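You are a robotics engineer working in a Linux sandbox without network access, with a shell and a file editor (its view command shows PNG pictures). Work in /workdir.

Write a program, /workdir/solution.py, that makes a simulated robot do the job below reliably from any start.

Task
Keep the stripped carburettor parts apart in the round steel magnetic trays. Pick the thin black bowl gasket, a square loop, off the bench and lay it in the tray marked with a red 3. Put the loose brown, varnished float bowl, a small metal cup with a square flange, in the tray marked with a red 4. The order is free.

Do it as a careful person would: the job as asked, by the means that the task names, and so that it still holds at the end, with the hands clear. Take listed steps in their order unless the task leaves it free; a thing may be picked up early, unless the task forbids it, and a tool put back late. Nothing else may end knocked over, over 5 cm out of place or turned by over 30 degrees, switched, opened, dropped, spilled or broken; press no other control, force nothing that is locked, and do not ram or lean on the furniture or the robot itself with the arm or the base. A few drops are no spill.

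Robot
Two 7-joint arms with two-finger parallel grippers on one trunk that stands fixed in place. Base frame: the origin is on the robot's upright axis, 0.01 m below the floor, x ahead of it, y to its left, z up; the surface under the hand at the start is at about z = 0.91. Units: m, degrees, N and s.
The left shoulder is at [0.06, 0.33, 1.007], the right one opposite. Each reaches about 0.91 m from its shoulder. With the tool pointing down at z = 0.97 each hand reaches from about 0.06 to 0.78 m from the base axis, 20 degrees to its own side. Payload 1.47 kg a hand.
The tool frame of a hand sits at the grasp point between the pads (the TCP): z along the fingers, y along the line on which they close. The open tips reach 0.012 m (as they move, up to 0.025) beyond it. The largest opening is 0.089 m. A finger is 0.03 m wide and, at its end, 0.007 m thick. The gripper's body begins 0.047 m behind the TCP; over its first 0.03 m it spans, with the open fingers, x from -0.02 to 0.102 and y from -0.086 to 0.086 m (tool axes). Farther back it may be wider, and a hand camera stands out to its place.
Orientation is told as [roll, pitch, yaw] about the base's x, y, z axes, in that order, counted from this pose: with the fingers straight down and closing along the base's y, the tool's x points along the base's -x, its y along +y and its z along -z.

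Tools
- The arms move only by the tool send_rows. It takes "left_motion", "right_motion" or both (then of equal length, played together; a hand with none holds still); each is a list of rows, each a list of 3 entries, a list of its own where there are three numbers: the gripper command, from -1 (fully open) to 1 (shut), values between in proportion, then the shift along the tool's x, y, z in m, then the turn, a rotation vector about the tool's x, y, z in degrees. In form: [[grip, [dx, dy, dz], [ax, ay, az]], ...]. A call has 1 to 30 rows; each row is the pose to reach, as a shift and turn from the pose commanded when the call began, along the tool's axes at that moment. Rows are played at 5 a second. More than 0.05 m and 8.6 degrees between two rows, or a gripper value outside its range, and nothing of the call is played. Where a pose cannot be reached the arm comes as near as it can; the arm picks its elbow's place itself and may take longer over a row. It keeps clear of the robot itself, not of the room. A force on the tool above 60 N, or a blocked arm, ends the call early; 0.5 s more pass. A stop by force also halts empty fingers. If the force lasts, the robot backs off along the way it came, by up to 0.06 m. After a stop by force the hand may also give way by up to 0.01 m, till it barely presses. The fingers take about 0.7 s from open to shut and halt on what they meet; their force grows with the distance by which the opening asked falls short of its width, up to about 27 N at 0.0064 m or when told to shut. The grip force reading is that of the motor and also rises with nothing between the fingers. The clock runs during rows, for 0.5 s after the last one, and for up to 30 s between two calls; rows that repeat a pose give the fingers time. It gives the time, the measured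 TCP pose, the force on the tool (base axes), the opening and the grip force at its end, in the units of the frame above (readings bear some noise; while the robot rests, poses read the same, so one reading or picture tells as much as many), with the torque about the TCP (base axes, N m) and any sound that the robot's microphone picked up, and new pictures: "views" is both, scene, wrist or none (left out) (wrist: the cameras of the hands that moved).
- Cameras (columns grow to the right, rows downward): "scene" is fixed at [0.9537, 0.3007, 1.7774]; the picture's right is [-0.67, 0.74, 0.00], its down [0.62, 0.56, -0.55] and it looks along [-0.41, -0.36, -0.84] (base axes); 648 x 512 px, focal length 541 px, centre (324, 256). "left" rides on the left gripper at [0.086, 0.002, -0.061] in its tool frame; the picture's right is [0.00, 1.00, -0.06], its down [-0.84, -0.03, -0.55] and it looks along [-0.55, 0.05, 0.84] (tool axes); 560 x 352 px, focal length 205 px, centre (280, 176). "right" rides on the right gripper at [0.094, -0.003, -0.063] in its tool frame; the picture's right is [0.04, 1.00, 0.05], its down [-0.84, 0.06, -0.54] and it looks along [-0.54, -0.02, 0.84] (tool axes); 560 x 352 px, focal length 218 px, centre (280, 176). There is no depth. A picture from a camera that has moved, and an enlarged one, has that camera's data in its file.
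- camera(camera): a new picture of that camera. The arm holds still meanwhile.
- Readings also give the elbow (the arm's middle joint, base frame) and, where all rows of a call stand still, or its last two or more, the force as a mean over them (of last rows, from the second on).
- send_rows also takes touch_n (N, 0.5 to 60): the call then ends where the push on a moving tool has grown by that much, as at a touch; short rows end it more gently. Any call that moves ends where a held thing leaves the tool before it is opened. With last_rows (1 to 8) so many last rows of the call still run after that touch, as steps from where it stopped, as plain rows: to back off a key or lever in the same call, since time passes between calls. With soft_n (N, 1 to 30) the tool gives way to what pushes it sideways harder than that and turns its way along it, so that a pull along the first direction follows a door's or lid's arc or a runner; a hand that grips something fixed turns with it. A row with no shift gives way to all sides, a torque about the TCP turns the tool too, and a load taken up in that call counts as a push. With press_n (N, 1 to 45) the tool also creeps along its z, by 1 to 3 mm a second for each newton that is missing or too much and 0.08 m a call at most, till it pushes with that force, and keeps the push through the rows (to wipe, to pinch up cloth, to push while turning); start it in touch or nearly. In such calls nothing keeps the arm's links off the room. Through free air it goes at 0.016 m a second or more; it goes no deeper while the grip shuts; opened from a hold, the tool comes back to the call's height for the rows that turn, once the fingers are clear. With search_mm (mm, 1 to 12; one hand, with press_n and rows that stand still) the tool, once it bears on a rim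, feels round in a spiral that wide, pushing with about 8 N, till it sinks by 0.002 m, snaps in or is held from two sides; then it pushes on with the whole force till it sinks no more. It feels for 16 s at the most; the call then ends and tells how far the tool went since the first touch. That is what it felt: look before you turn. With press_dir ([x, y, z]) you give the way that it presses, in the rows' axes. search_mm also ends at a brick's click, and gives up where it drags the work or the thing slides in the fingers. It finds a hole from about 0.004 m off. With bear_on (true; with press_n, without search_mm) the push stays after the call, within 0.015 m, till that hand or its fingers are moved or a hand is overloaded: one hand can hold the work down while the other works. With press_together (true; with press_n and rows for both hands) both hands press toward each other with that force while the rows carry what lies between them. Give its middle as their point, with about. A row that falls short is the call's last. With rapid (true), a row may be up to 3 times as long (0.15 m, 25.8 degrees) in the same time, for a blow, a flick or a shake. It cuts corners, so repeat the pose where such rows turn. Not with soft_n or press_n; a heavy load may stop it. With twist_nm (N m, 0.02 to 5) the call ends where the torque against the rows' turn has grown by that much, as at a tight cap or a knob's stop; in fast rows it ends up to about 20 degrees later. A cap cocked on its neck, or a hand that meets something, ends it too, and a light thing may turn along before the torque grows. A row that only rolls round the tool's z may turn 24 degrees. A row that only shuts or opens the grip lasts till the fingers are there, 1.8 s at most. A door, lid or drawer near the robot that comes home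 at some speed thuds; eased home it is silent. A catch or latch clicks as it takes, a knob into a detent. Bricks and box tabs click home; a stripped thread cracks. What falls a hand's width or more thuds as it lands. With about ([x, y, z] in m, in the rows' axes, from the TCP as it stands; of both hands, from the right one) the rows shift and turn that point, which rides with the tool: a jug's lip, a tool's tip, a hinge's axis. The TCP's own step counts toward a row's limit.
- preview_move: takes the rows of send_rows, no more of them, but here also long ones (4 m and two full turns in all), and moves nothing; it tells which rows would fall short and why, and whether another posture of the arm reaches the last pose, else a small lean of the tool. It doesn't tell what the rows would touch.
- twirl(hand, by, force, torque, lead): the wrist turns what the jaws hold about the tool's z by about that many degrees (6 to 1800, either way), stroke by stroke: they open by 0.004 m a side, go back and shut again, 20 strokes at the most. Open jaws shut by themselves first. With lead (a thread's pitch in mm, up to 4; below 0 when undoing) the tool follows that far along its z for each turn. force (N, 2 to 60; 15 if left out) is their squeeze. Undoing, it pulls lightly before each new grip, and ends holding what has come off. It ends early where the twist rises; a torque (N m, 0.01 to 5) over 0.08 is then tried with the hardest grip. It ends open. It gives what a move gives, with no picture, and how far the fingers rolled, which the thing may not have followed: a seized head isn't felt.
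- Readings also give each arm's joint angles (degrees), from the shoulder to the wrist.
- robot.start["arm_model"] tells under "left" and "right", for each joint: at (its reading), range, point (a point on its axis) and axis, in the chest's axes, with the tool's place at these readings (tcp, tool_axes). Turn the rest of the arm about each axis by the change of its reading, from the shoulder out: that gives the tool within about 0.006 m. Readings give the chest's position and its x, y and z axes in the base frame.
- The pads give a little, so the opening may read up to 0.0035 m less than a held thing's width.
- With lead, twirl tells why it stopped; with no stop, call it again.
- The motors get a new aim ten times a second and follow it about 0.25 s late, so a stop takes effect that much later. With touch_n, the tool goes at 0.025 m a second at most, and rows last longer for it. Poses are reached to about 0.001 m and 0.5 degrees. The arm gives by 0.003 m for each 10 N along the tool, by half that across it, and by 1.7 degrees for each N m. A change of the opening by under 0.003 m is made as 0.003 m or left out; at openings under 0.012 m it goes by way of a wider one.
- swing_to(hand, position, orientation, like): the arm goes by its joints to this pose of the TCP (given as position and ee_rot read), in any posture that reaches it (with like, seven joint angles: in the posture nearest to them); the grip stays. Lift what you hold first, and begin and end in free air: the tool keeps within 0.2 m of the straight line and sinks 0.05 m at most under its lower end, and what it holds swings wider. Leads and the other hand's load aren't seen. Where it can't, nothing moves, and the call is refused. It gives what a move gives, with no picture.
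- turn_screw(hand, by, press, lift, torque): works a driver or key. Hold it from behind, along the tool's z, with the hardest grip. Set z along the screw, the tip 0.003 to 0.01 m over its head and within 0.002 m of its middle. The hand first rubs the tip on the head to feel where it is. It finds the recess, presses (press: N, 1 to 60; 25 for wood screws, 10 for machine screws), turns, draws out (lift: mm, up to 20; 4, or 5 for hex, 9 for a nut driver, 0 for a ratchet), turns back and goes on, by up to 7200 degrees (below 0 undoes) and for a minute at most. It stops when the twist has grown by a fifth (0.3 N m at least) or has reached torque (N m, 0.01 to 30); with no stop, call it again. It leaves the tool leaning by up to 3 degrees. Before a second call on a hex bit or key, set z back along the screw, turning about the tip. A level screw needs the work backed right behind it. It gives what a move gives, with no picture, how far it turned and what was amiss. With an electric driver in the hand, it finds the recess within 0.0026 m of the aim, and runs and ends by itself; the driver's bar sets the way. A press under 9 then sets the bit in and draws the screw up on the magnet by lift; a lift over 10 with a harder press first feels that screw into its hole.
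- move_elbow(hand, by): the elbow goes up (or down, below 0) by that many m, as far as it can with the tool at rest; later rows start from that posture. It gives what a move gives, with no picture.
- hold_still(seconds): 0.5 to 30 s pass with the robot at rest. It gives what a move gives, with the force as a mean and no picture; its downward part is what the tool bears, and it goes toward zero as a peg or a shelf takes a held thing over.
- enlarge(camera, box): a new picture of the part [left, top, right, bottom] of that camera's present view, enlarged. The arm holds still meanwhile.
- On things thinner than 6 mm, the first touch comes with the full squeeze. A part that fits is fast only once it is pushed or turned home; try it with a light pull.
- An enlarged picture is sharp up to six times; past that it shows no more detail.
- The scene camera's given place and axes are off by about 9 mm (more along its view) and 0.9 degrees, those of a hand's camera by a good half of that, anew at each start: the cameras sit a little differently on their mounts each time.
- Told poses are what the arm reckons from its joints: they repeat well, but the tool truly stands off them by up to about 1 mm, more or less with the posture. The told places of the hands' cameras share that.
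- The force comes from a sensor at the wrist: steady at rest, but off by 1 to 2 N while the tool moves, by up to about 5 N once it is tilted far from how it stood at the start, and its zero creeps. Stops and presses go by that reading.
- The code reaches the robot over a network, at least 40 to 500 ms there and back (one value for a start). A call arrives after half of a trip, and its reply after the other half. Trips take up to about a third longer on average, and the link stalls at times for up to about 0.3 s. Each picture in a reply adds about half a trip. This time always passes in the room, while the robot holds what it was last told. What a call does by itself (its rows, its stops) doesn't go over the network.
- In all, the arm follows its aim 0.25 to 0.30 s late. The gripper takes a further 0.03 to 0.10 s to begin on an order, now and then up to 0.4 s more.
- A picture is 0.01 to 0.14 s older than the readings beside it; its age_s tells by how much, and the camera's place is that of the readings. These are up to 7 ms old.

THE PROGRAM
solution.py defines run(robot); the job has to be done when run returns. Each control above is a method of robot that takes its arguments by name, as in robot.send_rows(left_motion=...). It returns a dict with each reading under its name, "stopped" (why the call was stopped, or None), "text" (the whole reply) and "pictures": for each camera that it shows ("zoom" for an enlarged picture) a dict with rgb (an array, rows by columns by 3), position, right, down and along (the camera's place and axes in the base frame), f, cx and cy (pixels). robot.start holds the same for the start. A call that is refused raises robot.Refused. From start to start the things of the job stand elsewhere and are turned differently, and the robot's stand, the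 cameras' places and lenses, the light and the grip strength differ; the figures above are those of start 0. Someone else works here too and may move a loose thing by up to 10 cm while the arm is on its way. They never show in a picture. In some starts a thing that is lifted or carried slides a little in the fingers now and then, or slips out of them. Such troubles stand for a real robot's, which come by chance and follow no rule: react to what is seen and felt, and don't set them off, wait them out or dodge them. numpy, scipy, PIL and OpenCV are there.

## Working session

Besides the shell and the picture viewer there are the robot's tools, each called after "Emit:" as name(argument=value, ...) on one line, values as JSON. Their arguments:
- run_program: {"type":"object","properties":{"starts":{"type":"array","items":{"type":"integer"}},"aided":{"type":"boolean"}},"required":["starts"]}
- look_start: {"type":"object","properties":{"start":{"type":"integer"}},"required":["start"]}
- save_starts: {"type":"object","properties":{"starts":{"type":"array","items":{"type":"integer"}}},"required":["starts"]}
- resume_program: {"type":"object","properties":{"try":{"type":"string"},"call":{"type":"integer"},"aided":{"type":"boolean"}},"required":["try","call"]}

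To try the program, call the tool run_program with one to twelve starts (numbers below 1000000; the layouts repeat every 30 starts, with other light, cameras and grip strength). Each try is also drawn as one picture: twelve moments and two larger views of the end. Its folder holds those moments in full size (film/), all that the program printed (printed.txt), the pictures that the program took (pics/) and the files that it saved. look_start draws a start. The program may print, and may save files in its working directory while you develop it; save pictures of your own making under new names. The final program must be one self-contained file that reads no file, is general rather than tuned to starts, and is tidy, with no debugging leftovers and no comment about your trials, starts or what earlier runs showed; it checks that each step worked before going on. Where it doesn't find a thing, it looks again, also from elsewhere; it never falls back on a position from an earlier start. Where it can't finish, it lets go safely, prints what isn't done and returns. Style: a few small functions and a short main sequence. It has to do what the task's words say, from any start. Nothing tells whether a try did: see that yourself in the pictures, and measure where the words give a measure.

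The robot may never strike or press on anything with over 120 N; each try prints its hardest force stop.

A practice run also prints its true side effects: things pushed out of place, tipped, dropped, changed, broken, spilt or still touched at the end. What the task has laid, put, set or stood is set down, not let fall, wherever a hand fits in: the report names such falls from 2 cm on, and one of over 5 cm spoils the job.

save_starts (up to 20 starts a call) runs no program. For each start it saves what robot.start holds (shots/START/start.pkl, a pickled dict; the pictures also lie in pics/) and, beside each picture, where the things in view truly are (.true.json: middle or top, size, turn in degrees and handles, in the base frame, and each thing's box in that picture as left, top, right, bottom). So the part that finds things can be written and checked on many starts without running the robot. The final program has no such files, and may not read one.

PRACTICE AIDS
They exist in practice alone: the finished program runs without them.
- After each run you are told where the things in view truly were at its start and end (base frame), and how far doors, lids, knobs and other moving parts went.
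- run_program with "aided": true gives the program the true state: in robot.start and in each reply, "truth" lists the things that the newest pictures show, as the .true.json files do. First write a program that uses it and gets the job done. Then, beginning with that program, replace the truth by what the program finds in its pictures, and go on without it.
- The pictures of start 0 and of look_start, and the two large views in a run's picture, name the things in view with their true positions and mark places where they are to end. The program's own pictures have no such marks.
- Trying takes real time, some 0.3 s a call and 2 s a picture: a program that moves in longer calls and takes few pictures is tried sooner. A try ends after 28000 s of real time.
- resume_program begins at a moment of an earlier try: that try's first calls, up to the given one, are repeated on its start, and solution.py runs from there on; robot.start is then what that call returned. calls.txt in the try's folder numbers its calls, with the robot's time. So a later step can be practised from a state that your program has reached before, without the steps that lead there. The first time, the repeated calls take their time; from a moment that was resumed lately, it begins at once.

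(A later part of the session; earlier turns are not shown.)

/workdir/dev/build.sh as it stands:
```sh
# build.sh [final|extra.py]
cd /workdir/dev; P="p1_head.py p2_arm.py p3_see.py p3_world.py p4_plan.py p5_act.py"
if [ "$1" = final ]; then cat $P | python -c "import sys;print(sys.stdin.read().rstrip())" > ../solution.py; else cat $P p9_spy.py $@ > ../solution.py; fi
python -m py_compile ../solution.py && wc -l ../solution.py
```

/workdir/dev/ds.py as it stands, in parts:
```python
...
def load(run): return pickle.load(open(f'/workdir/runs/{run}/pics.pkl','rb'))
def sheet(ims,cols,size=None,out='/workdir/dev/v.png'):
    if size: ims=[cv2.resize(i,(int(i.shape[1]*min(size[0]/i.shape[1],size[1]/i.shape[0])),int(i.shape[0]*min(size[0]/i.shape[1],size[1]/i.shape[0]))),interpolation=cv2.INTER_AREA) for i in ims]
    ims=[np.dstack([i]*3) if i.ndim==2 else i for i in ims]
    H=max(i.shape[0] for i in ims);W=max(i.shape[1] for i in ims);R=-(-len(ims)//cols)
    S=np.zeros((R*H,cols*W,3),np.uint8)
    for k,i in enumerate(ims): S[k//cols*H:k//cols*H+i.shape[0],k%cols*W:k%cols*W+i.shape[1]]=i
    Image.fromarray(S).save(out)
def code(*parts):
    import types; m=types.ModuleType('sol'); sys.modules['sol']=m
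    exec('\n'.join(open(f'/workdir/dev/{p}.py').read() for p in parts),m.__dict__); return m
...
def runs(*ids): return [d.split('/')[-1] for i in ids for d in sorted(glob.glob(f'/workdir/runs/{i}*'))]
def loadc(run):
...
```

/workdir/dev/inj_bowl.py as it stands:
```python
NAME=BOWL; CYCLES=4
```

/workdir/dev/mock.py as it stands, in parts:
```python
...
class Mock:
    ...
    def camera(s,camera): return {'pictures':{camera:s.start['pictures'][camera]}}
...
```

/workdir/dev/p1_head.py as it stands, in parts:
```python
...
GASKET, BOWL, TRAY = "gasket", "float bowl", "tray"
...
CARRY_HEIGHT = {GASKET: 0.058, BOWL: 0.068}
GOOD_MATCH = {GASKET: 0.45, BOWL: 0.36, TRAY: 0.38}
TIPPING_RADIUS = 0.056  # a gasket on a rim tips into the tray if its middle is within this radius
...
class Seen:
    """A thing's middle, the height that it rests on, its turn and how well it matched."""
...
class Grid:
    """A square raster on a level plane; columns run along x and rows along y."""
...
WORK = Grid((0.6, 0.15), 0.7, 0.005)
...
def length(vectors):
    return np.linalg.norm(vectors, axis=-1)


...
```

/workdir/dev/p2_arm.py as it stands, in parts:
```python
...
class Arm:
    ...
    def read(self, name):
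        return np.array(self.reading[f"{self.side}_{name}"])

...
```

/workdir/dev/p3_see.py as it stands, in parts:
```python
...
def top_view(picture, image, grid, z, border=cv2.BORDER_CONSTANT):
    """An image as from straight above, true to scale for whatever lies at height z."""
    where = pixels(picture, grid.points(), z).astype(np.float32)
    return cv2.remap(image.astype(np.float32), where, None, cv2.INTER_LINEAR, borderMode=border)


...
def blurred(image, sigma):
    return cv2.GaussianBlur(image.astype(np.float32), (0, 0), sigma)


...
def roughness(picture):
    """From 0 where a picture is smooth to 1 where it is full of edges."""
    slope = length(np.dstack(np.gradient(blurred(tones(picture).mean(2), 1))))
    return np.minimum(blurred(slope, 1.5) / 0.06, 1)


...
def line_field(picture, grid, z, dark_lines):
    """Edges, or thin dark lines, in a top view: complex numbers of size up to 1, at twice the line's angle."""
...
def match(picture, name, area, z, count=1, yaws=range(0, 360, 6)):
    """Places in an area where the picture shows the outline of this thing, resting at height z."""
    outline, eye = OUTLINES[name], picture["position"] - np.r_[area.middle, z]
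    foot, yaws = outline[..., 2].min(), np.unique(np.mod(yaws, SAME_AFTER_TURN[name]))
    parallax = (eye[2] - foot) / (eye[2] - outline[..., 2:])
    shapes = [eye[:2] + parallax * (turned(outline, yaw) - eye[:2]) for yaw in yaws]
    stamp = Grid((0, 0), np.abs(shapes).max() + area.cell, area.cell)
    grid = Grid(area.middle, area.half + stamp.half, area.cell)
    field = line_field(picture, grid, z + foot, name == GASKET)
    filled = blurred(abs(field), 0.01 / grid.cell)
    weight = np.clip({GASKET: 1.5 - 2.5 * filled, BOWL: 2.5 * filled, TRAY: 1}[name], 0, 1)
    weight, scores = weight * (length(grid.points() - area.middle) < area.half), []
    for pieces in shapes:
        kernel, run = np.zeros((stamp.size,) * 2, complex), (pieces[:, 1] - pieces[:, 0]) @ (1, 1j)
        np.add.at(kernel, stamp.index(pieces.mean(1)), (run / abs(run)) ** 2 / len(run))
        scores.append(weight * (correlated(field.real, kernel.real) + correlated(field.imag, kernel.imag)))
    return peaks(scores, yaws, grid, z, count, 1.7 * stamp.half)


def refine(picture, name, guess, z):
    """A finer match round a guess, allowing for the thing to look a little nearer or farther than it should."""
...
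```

```bash
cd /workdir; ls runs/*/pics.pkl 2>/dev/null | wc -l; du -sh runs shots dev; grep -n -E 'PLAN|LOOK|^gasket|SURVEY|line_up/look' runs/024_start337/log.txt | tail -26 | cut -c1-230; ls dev
```

```text
41
1.2G	runs
131M	shots
19M	dev
265:SURVEY gaske:0.61,2mm,0d float:1.72,5mm,-1d 1:0.89 2:0.92 3:0.89,3mm 4:0.95,3mm bank:0.63,6mm,-2d z 0.899 cpu 26
266:PLAN gasket [0.685 0.355] 96 left lean 38 head 96 34 gc 0.7 goal [0.844 0.583] str 0.621 maxlift 0.148 cpu 0.8
268:LOOK gaske:0.61,1mm,0d
280:LOOK 3:0.65,2mm
304:SURVEY gaske:0.63,4mm,-1d float:1.69,5mm,-1d 1:0.89 2:0.92 3:0.89,4mm 4:0.95,3mm bank:0.72,6mm,-2d z 0.899 cpu 25
306:PLAN gasket [0.846 0.588] 33 left lean 38 head 33 28 gc 0.7 goal [0.322 0.139] str 0.27 maxlift 0.078 cpu 0.8
308:LOOK gaske:0.77,2mm,-1d
325:gasket: injected
338:SURVEY gaske:0.64,4mm,-38d,LEANS float:1.72,5mm,-1d 1:0.89 2:0.92 3:0.89,5mm 4:0.95,1mm bank:0.63,6mm,-2d z 0.899 cpu 26
341:LOOK 4:0.74,1mm
362:SURVEY gaske:0.74,7mm,0d float:1.67,5mm,-1d 1:0.89 2:0.92 3:0.89,4mm 4:0.95,1mm bank:0.63,6mm,-2d z 0.899 cpu 26
363:PLAN gasket [0.666 0.308] 30 left lean 38 head 120 57 gc 0.0 goal [0.847 0.577] str 0.618 maxlift 0.148 cpu 0.7
365:gasket: the gasket is not where it was
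378:SURVEY gaske:0.55,2mm,0d float:1.67,3mm,-1d 1:0.89 2:0.92 3:0.89,4mm 4:0.95,3mm bank:0.71,6mm,-2d z 0.899 cpu 24
379:PLAN gasket [0.67  0.312] 30 left lean 40 head 120 57 gc 0.0 goal [0.847 0.578] str 0.613 maxlift 0.148 cpu 0.8
381:gasket: the gasket is not where it was
394:SURVEY gaske:0.51,2mm,0d float:1.91,3mm,-1d 1:0.89 2:0.92 3:0.89,2mm 4:0.95,1mm bank:0.42,13mm,1d z 0.899 cpu 21
395:PLAN gasket [0.67  0.316] 30 left lean 40 head 120 57 gc 0.0 goal [0.849 0.577] str 0.614 maxlift 0.148 cpu 0.8
397:gasket: the gasket is not where it was
408:SURVEY gaske:0.74,6mm,0d float:1.71,5mm,-1d 1:0.89 2:0.92 3:0.89,5mm 4:0.95,1mm bank:0.63,6mm,-2d z 0.899 cpu 26
409:PLAN gasket [0.667 0.309] 30 left lean 38 head 120 57 gc 0.0 goal [0.846 0.577] str 0.617 maxlift 0.148 cpu 0.7
411:gasket: the gasket is not where it was
424:SURVEY gaske:0.54,3mm,0d float:1.67,2mm,-1d 1:0.89 2:0.92 3:0.89,4mm 4:0.95,4mm bank:0.71,6mm,-2d z 0.899 cpu 24
425:PLAN gasket [0.67  0.311] 30 left lean 40 head 120 57 gc 0.0 goal [0.847 0.578] str 0.612 maxlift 0.148 cpu 0.7
427:gasket: the gasket is not where it was
440:SURVEY gaske:0.54,3mm,0d float:1.92,2mm,-1d 1:0.89 2:0.92 3:0.89,2mm 4:0.95,2mm bank:0.43,13mm,1d z 0.899 cpu 22
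an4.py
build.sh
cal_all.py
dist.py
ds.py
exp1.py
exp2.py
exp3.py
exp4.py
inj.py
inj_bowl.py
inj_move.py
injsum.sh
lg.sh
lib0.py
m.py
m0.png
m12.png
m18.png
m24.png
m6.png
mk_lumps.py
mock.py
mont.py
old_p4.py
old_p5.py
p1_head.py
p2_arm.py
p3_see.py
p3_truth.py
p3_world.py
p4_plan.py
p5_act.py
p9_spy.py
pp.sh
rp.py
shifts.pkl
sum.sh
t1.py
t10.py
t11.py
t2.py
t20.py
t21.py
t22.py
t23.py
t24.py
t25.py
t26.py
t27.py
t28.py
t29.py
t3.py
t30.py
t31.py
t32.py
t33.py
t34.py
t35.py
t36.py
t37.py
t38.py
t39.py
t4.py
t40.py
t41.py
t5.py
t6.py
t7.py
t8.py
t9.py
v.png
v1
v2
v2.png
x_cal.py
x_lean.py
```

View /workdir/runs/024_start337/film.png

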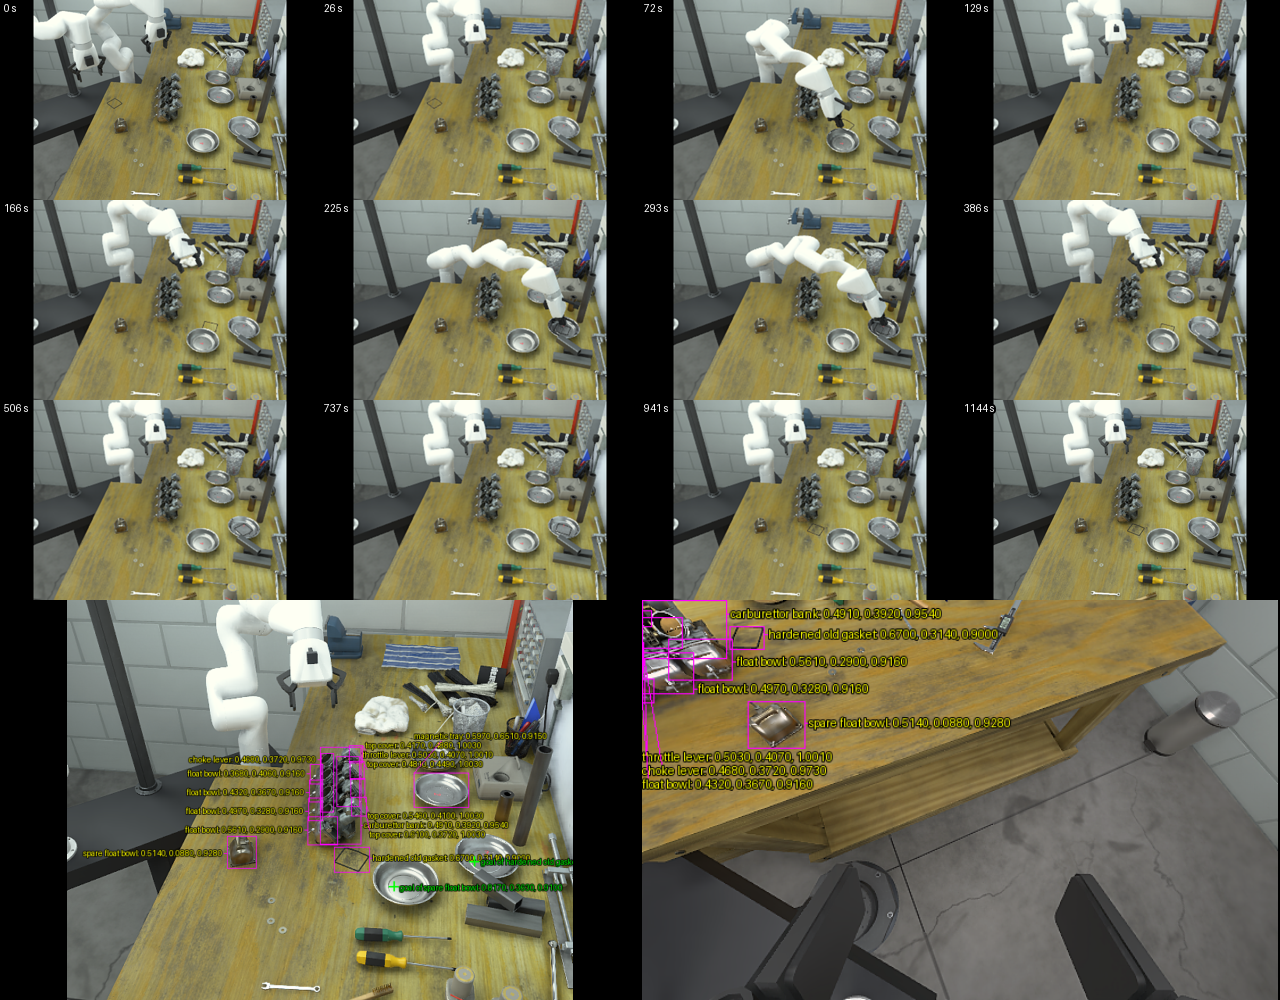

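```bash
cd /workdir && sed -n 362,366p runs/024_start337/log.txt | cut -c1-250; grep -n -E '^ *(37[0-9]|38[0-5])\b' runs/024_start337/calls.txt | cut -c1-120 | head -20; head -3 runs/024_start337/calls.txt | cut -c1-200; cat dev/ds.py
```

```text
SURVEY gaske:0.74,7mm,0d float:1.67,5mm,-1d 1:0.89 2:0.92 3:0.89,4mm 4:0.95,1mm bank:0.63,6mm,-2d z 0.899 cpu 26
PLAN gasket [0.666 0.308] 30 left lean 38 head 120 57 gc 0.0 goal [0.847 0.577] str 0.618 maxlift 0.148 cpu 0.7
  #358 889.9 transfer/line_up l 24 [0.6345, 0.2788, 1.0032] [0.4, 38.2, -59.7] [0.2, 1.3, 0.5] 0.0888 [-146.1, -62.5, 119.0, 34.2, 16.5, 116.8, 113.3] elb 1.12  
gasket: the gasket is not where it was
  #360 892.0 transfer/back_off/rise l 1 [0.6285, 0.2786, 1.019] [-0.2, 37.8, -60.2] [-0.2, 1.1, 0.4] 0.0888 [-145.3, -60.9, 118.2, 34.9, 16.2, 117.8, 112.2] elb 1.1281  
370:370 910.5 s send_rows
371:371 910.7 s camera
372:372 913.5 s send_rows
373:373 913.7 s camera
374:374 917.5 s send_rows
375:375 917.7 s camera
376:376 919.4 s swing_to
377:377 940.9 s preview_move
378:378 941.2 s preview_move
379:379 947.6 s send_rows
380:380 947.8 s camera
381:381 950.4 s send_rows
382:382 951.8 s send_rows
383:383 955.5 s swing_to
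384:384 957.6 s send_rows
385:385 957.8 s camera
1 4.4 s swing_to
2 7.4 s swing_to
3 9.1 s send_rows
import pickle,sys,numpy as np,cv2,glob
sys.path.insert(0,'/workdir/dev')
from PIL import Image
def load(run): return pickle.load(open(f'/workdir/runs/{run}/pics.pkl','rb'))
def sheet(ims,cols,size=None,out='/workdir/dev/v.png'):
    if size: ims=[cv2.resize(i,(int(i.shape[1]*min(size[0]/i.shape[1],size[1]/i.shape[0])),int(i.shape[0]*min(size[0]/i.shape[1],size[1]/i.shape[0]))),interpolation=cv2.INTER_AREA) for i in ims]
    ims=[np.dstack([i]*3) if i.ndim==2 else i for i in ims]
    H=max(i.shape[0] for i in ims);W=max(i.shape[1] for i in ims);R=-(-len(ims)//cols)
    S=np.zeros((R*H,cols*W,3),np.uint8)
    for k,i in enumerate(ims): S[k//cols*H:k//cols*H+i.shape[0],k%cols*W:k%cols*W+i.shape[1]]=i
    Image.fromarray(S).save(out)
def code(*parts):
    import types; m=types.ModuleType('sol'); sys.modules['sol']=m
    exec('\n'.join(open(f'/workdir/dev/{p}.py').read() for p in parts),m.__dict__); return m
NAMES={'gasket':'hardened old gasket','float bowl':'spare float bowl'}
def runs(*ids): return [d.split('/')[-1] for i in ids for d in sorted(glob.glob(f'/workdir/runs/{i}*'))]
def loadc(run):
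    from scipy.spatial.transform import Rotation
    C=pickle.load(open('/workdir/dev/shifts.pkl','rb')); P=load(run)
    for p in P:
        if p['cam'] in('left','right'):
            R=Rotation.from_euler('xyz',p['state'][p['cam']+'_ee_rot'],degrees=True).as_matrix()@np.diag([-1.,1,-1])
            p['pic']={**p['pic'],'position':p['pic']['position']+R@C[run,p['cam']]}
    return P
```

```bash
cd /workdir && cat > dev/snap.py <<'EOF'


def run(robot):
    import pickle
    out={s:robot.camera(camera=s) for s in('left','right')}
    pickle.dump({'out':{s:{k:v for k,v in o.items()} for s,o in out.items()},'start':{k:v for k,v in robot.start.items()}},open('snap.pkl','wb'))
EOF
cd dev && cat p1_head.py snap.py > ../solution.py && sed -n 356,360p ../runs/024_start337/calls.txt
```

```text
356 884.1 s preview_move
357 884.4 s preview_move
358 889.9 s send_rows
359 890.1 s camera
360 892.0 s send_rows
```

Emit:
resume_program(try="024_start337", call=358, aided=true)

```text
start 337: the program ran to its end; ended at 891 s after 2 calls; force stops 0; side effects: hardened old gasket was let fall 3 cm into its place; picture: runs/025_start337/film.png
truly, at the start (base frame, m): hardened old gasket middle [0.322, 0.135, 0.9], turned 15.0 degrees; magnetic tray 3 top [0.847, 0.583, 0.91], turned 35.0 degrees; spare float bowl middle [0.514, 0.088, 0.928], turned -17.0 degrees; magnetic tray 4 top [0.817, 0.363, 0.91], turned 118.0 degrees; top cover middle [0.417, 0.488, 1.003], turned -31.0 degrees; top cover middle [0.481, 0.449, 1.003], turned -31.0 degrees; throttle lever middle [0.503, 0.407, 1.001], turned to -0.0 degrees (shut 0.0, open 55.0); choke lever middle [0.468, 0.372, 0.973], turned to -0.0 degrees (shut 0.0, open 72.0); carburettor bank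 middle [0.491, 0.392, 0.954], turned -31.0 degrees; top cover middle [0.546, 0.41, 1.003], turned -31.0 degrees; float bowl middle [0.368, 0.406, 0.916], turned -31.0 degrees; float bowl middle [0.432, 0.367, 0.916], turned -31.0 degrees; float bowl middle [0.497, 0.328, 0.916], turned -31.0 degrees; top cover middle [0.61, 0.372, 1.003], turned -31.0 degrees; float bowl middle [0.561, 0.29, 0.916], turned -31.0 degrees; steel washer middle [0.685, 0.087, 0.9], turned 0.0 degrees
truly, at the end (base frame, m): hardened old gasket middle [0.67, 0.314, 0.9], turned 30.0 degrees; magnetic tray 3 top [0.851, 0.578, 0.91], turned 35.0 degrees; spare float bowl middle [0.514, 0.088, 0.928], turned -17.0 degrees; magnetic tray 4 top [0.817, 0.363, 0.91], turned 118.0 degrees; cover screw middle [0.628, 0.364, 0.996], turned -31.0 degrees; top cover middle [0.61, 0.372, 1.003], turned -31.0 degrees; float bowl middle [0.561, 0.29, 0.916], turned -31.0 degrees; cover screw middle [0.595, 0.383, 0.996], turned -31.0 degrees; cover screw middle [0.563, 0.402, 0.996], turned -31.0 degrees; top cover middle [0.546, 0.41, 1.003], turned -31.0 degrees; float bowl middle [0.497, 0.328, 0.916], turned -31.0 degrees; throttle lever middle [0.503, 0.407, 1.001], turned to -0.0 degrees (shut 0.0, open 55.0); carburettor bank middle [0.491, 0.392, 0.954], turned -31.0 degrees; choke lever middle [0.468, 0.372, 0.973], turned to -0.0 degrees (shut 0.0, open 72.0); magnetic tray middle [0.817, 0.363, 0.918], turned 118.0 degrees; steel washer middle [0.685, 0.087, 0.9], turned 0.0 degrees
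truly, parts that move: throttle lever turns from 0 (shut) to 55 (open) degrees: -0 at the start, -0 to -0 on the way, -0 at the end; choke lever turns from 0 (shut) to 72 (open) degrees: -0 at the start, -0 to -0 on the way, -0 at the end; forcing bolt turns from 0 (shut) to 360 (open) degrees: -0 at the start, -0 to -0 on the way, -0 at the end
```

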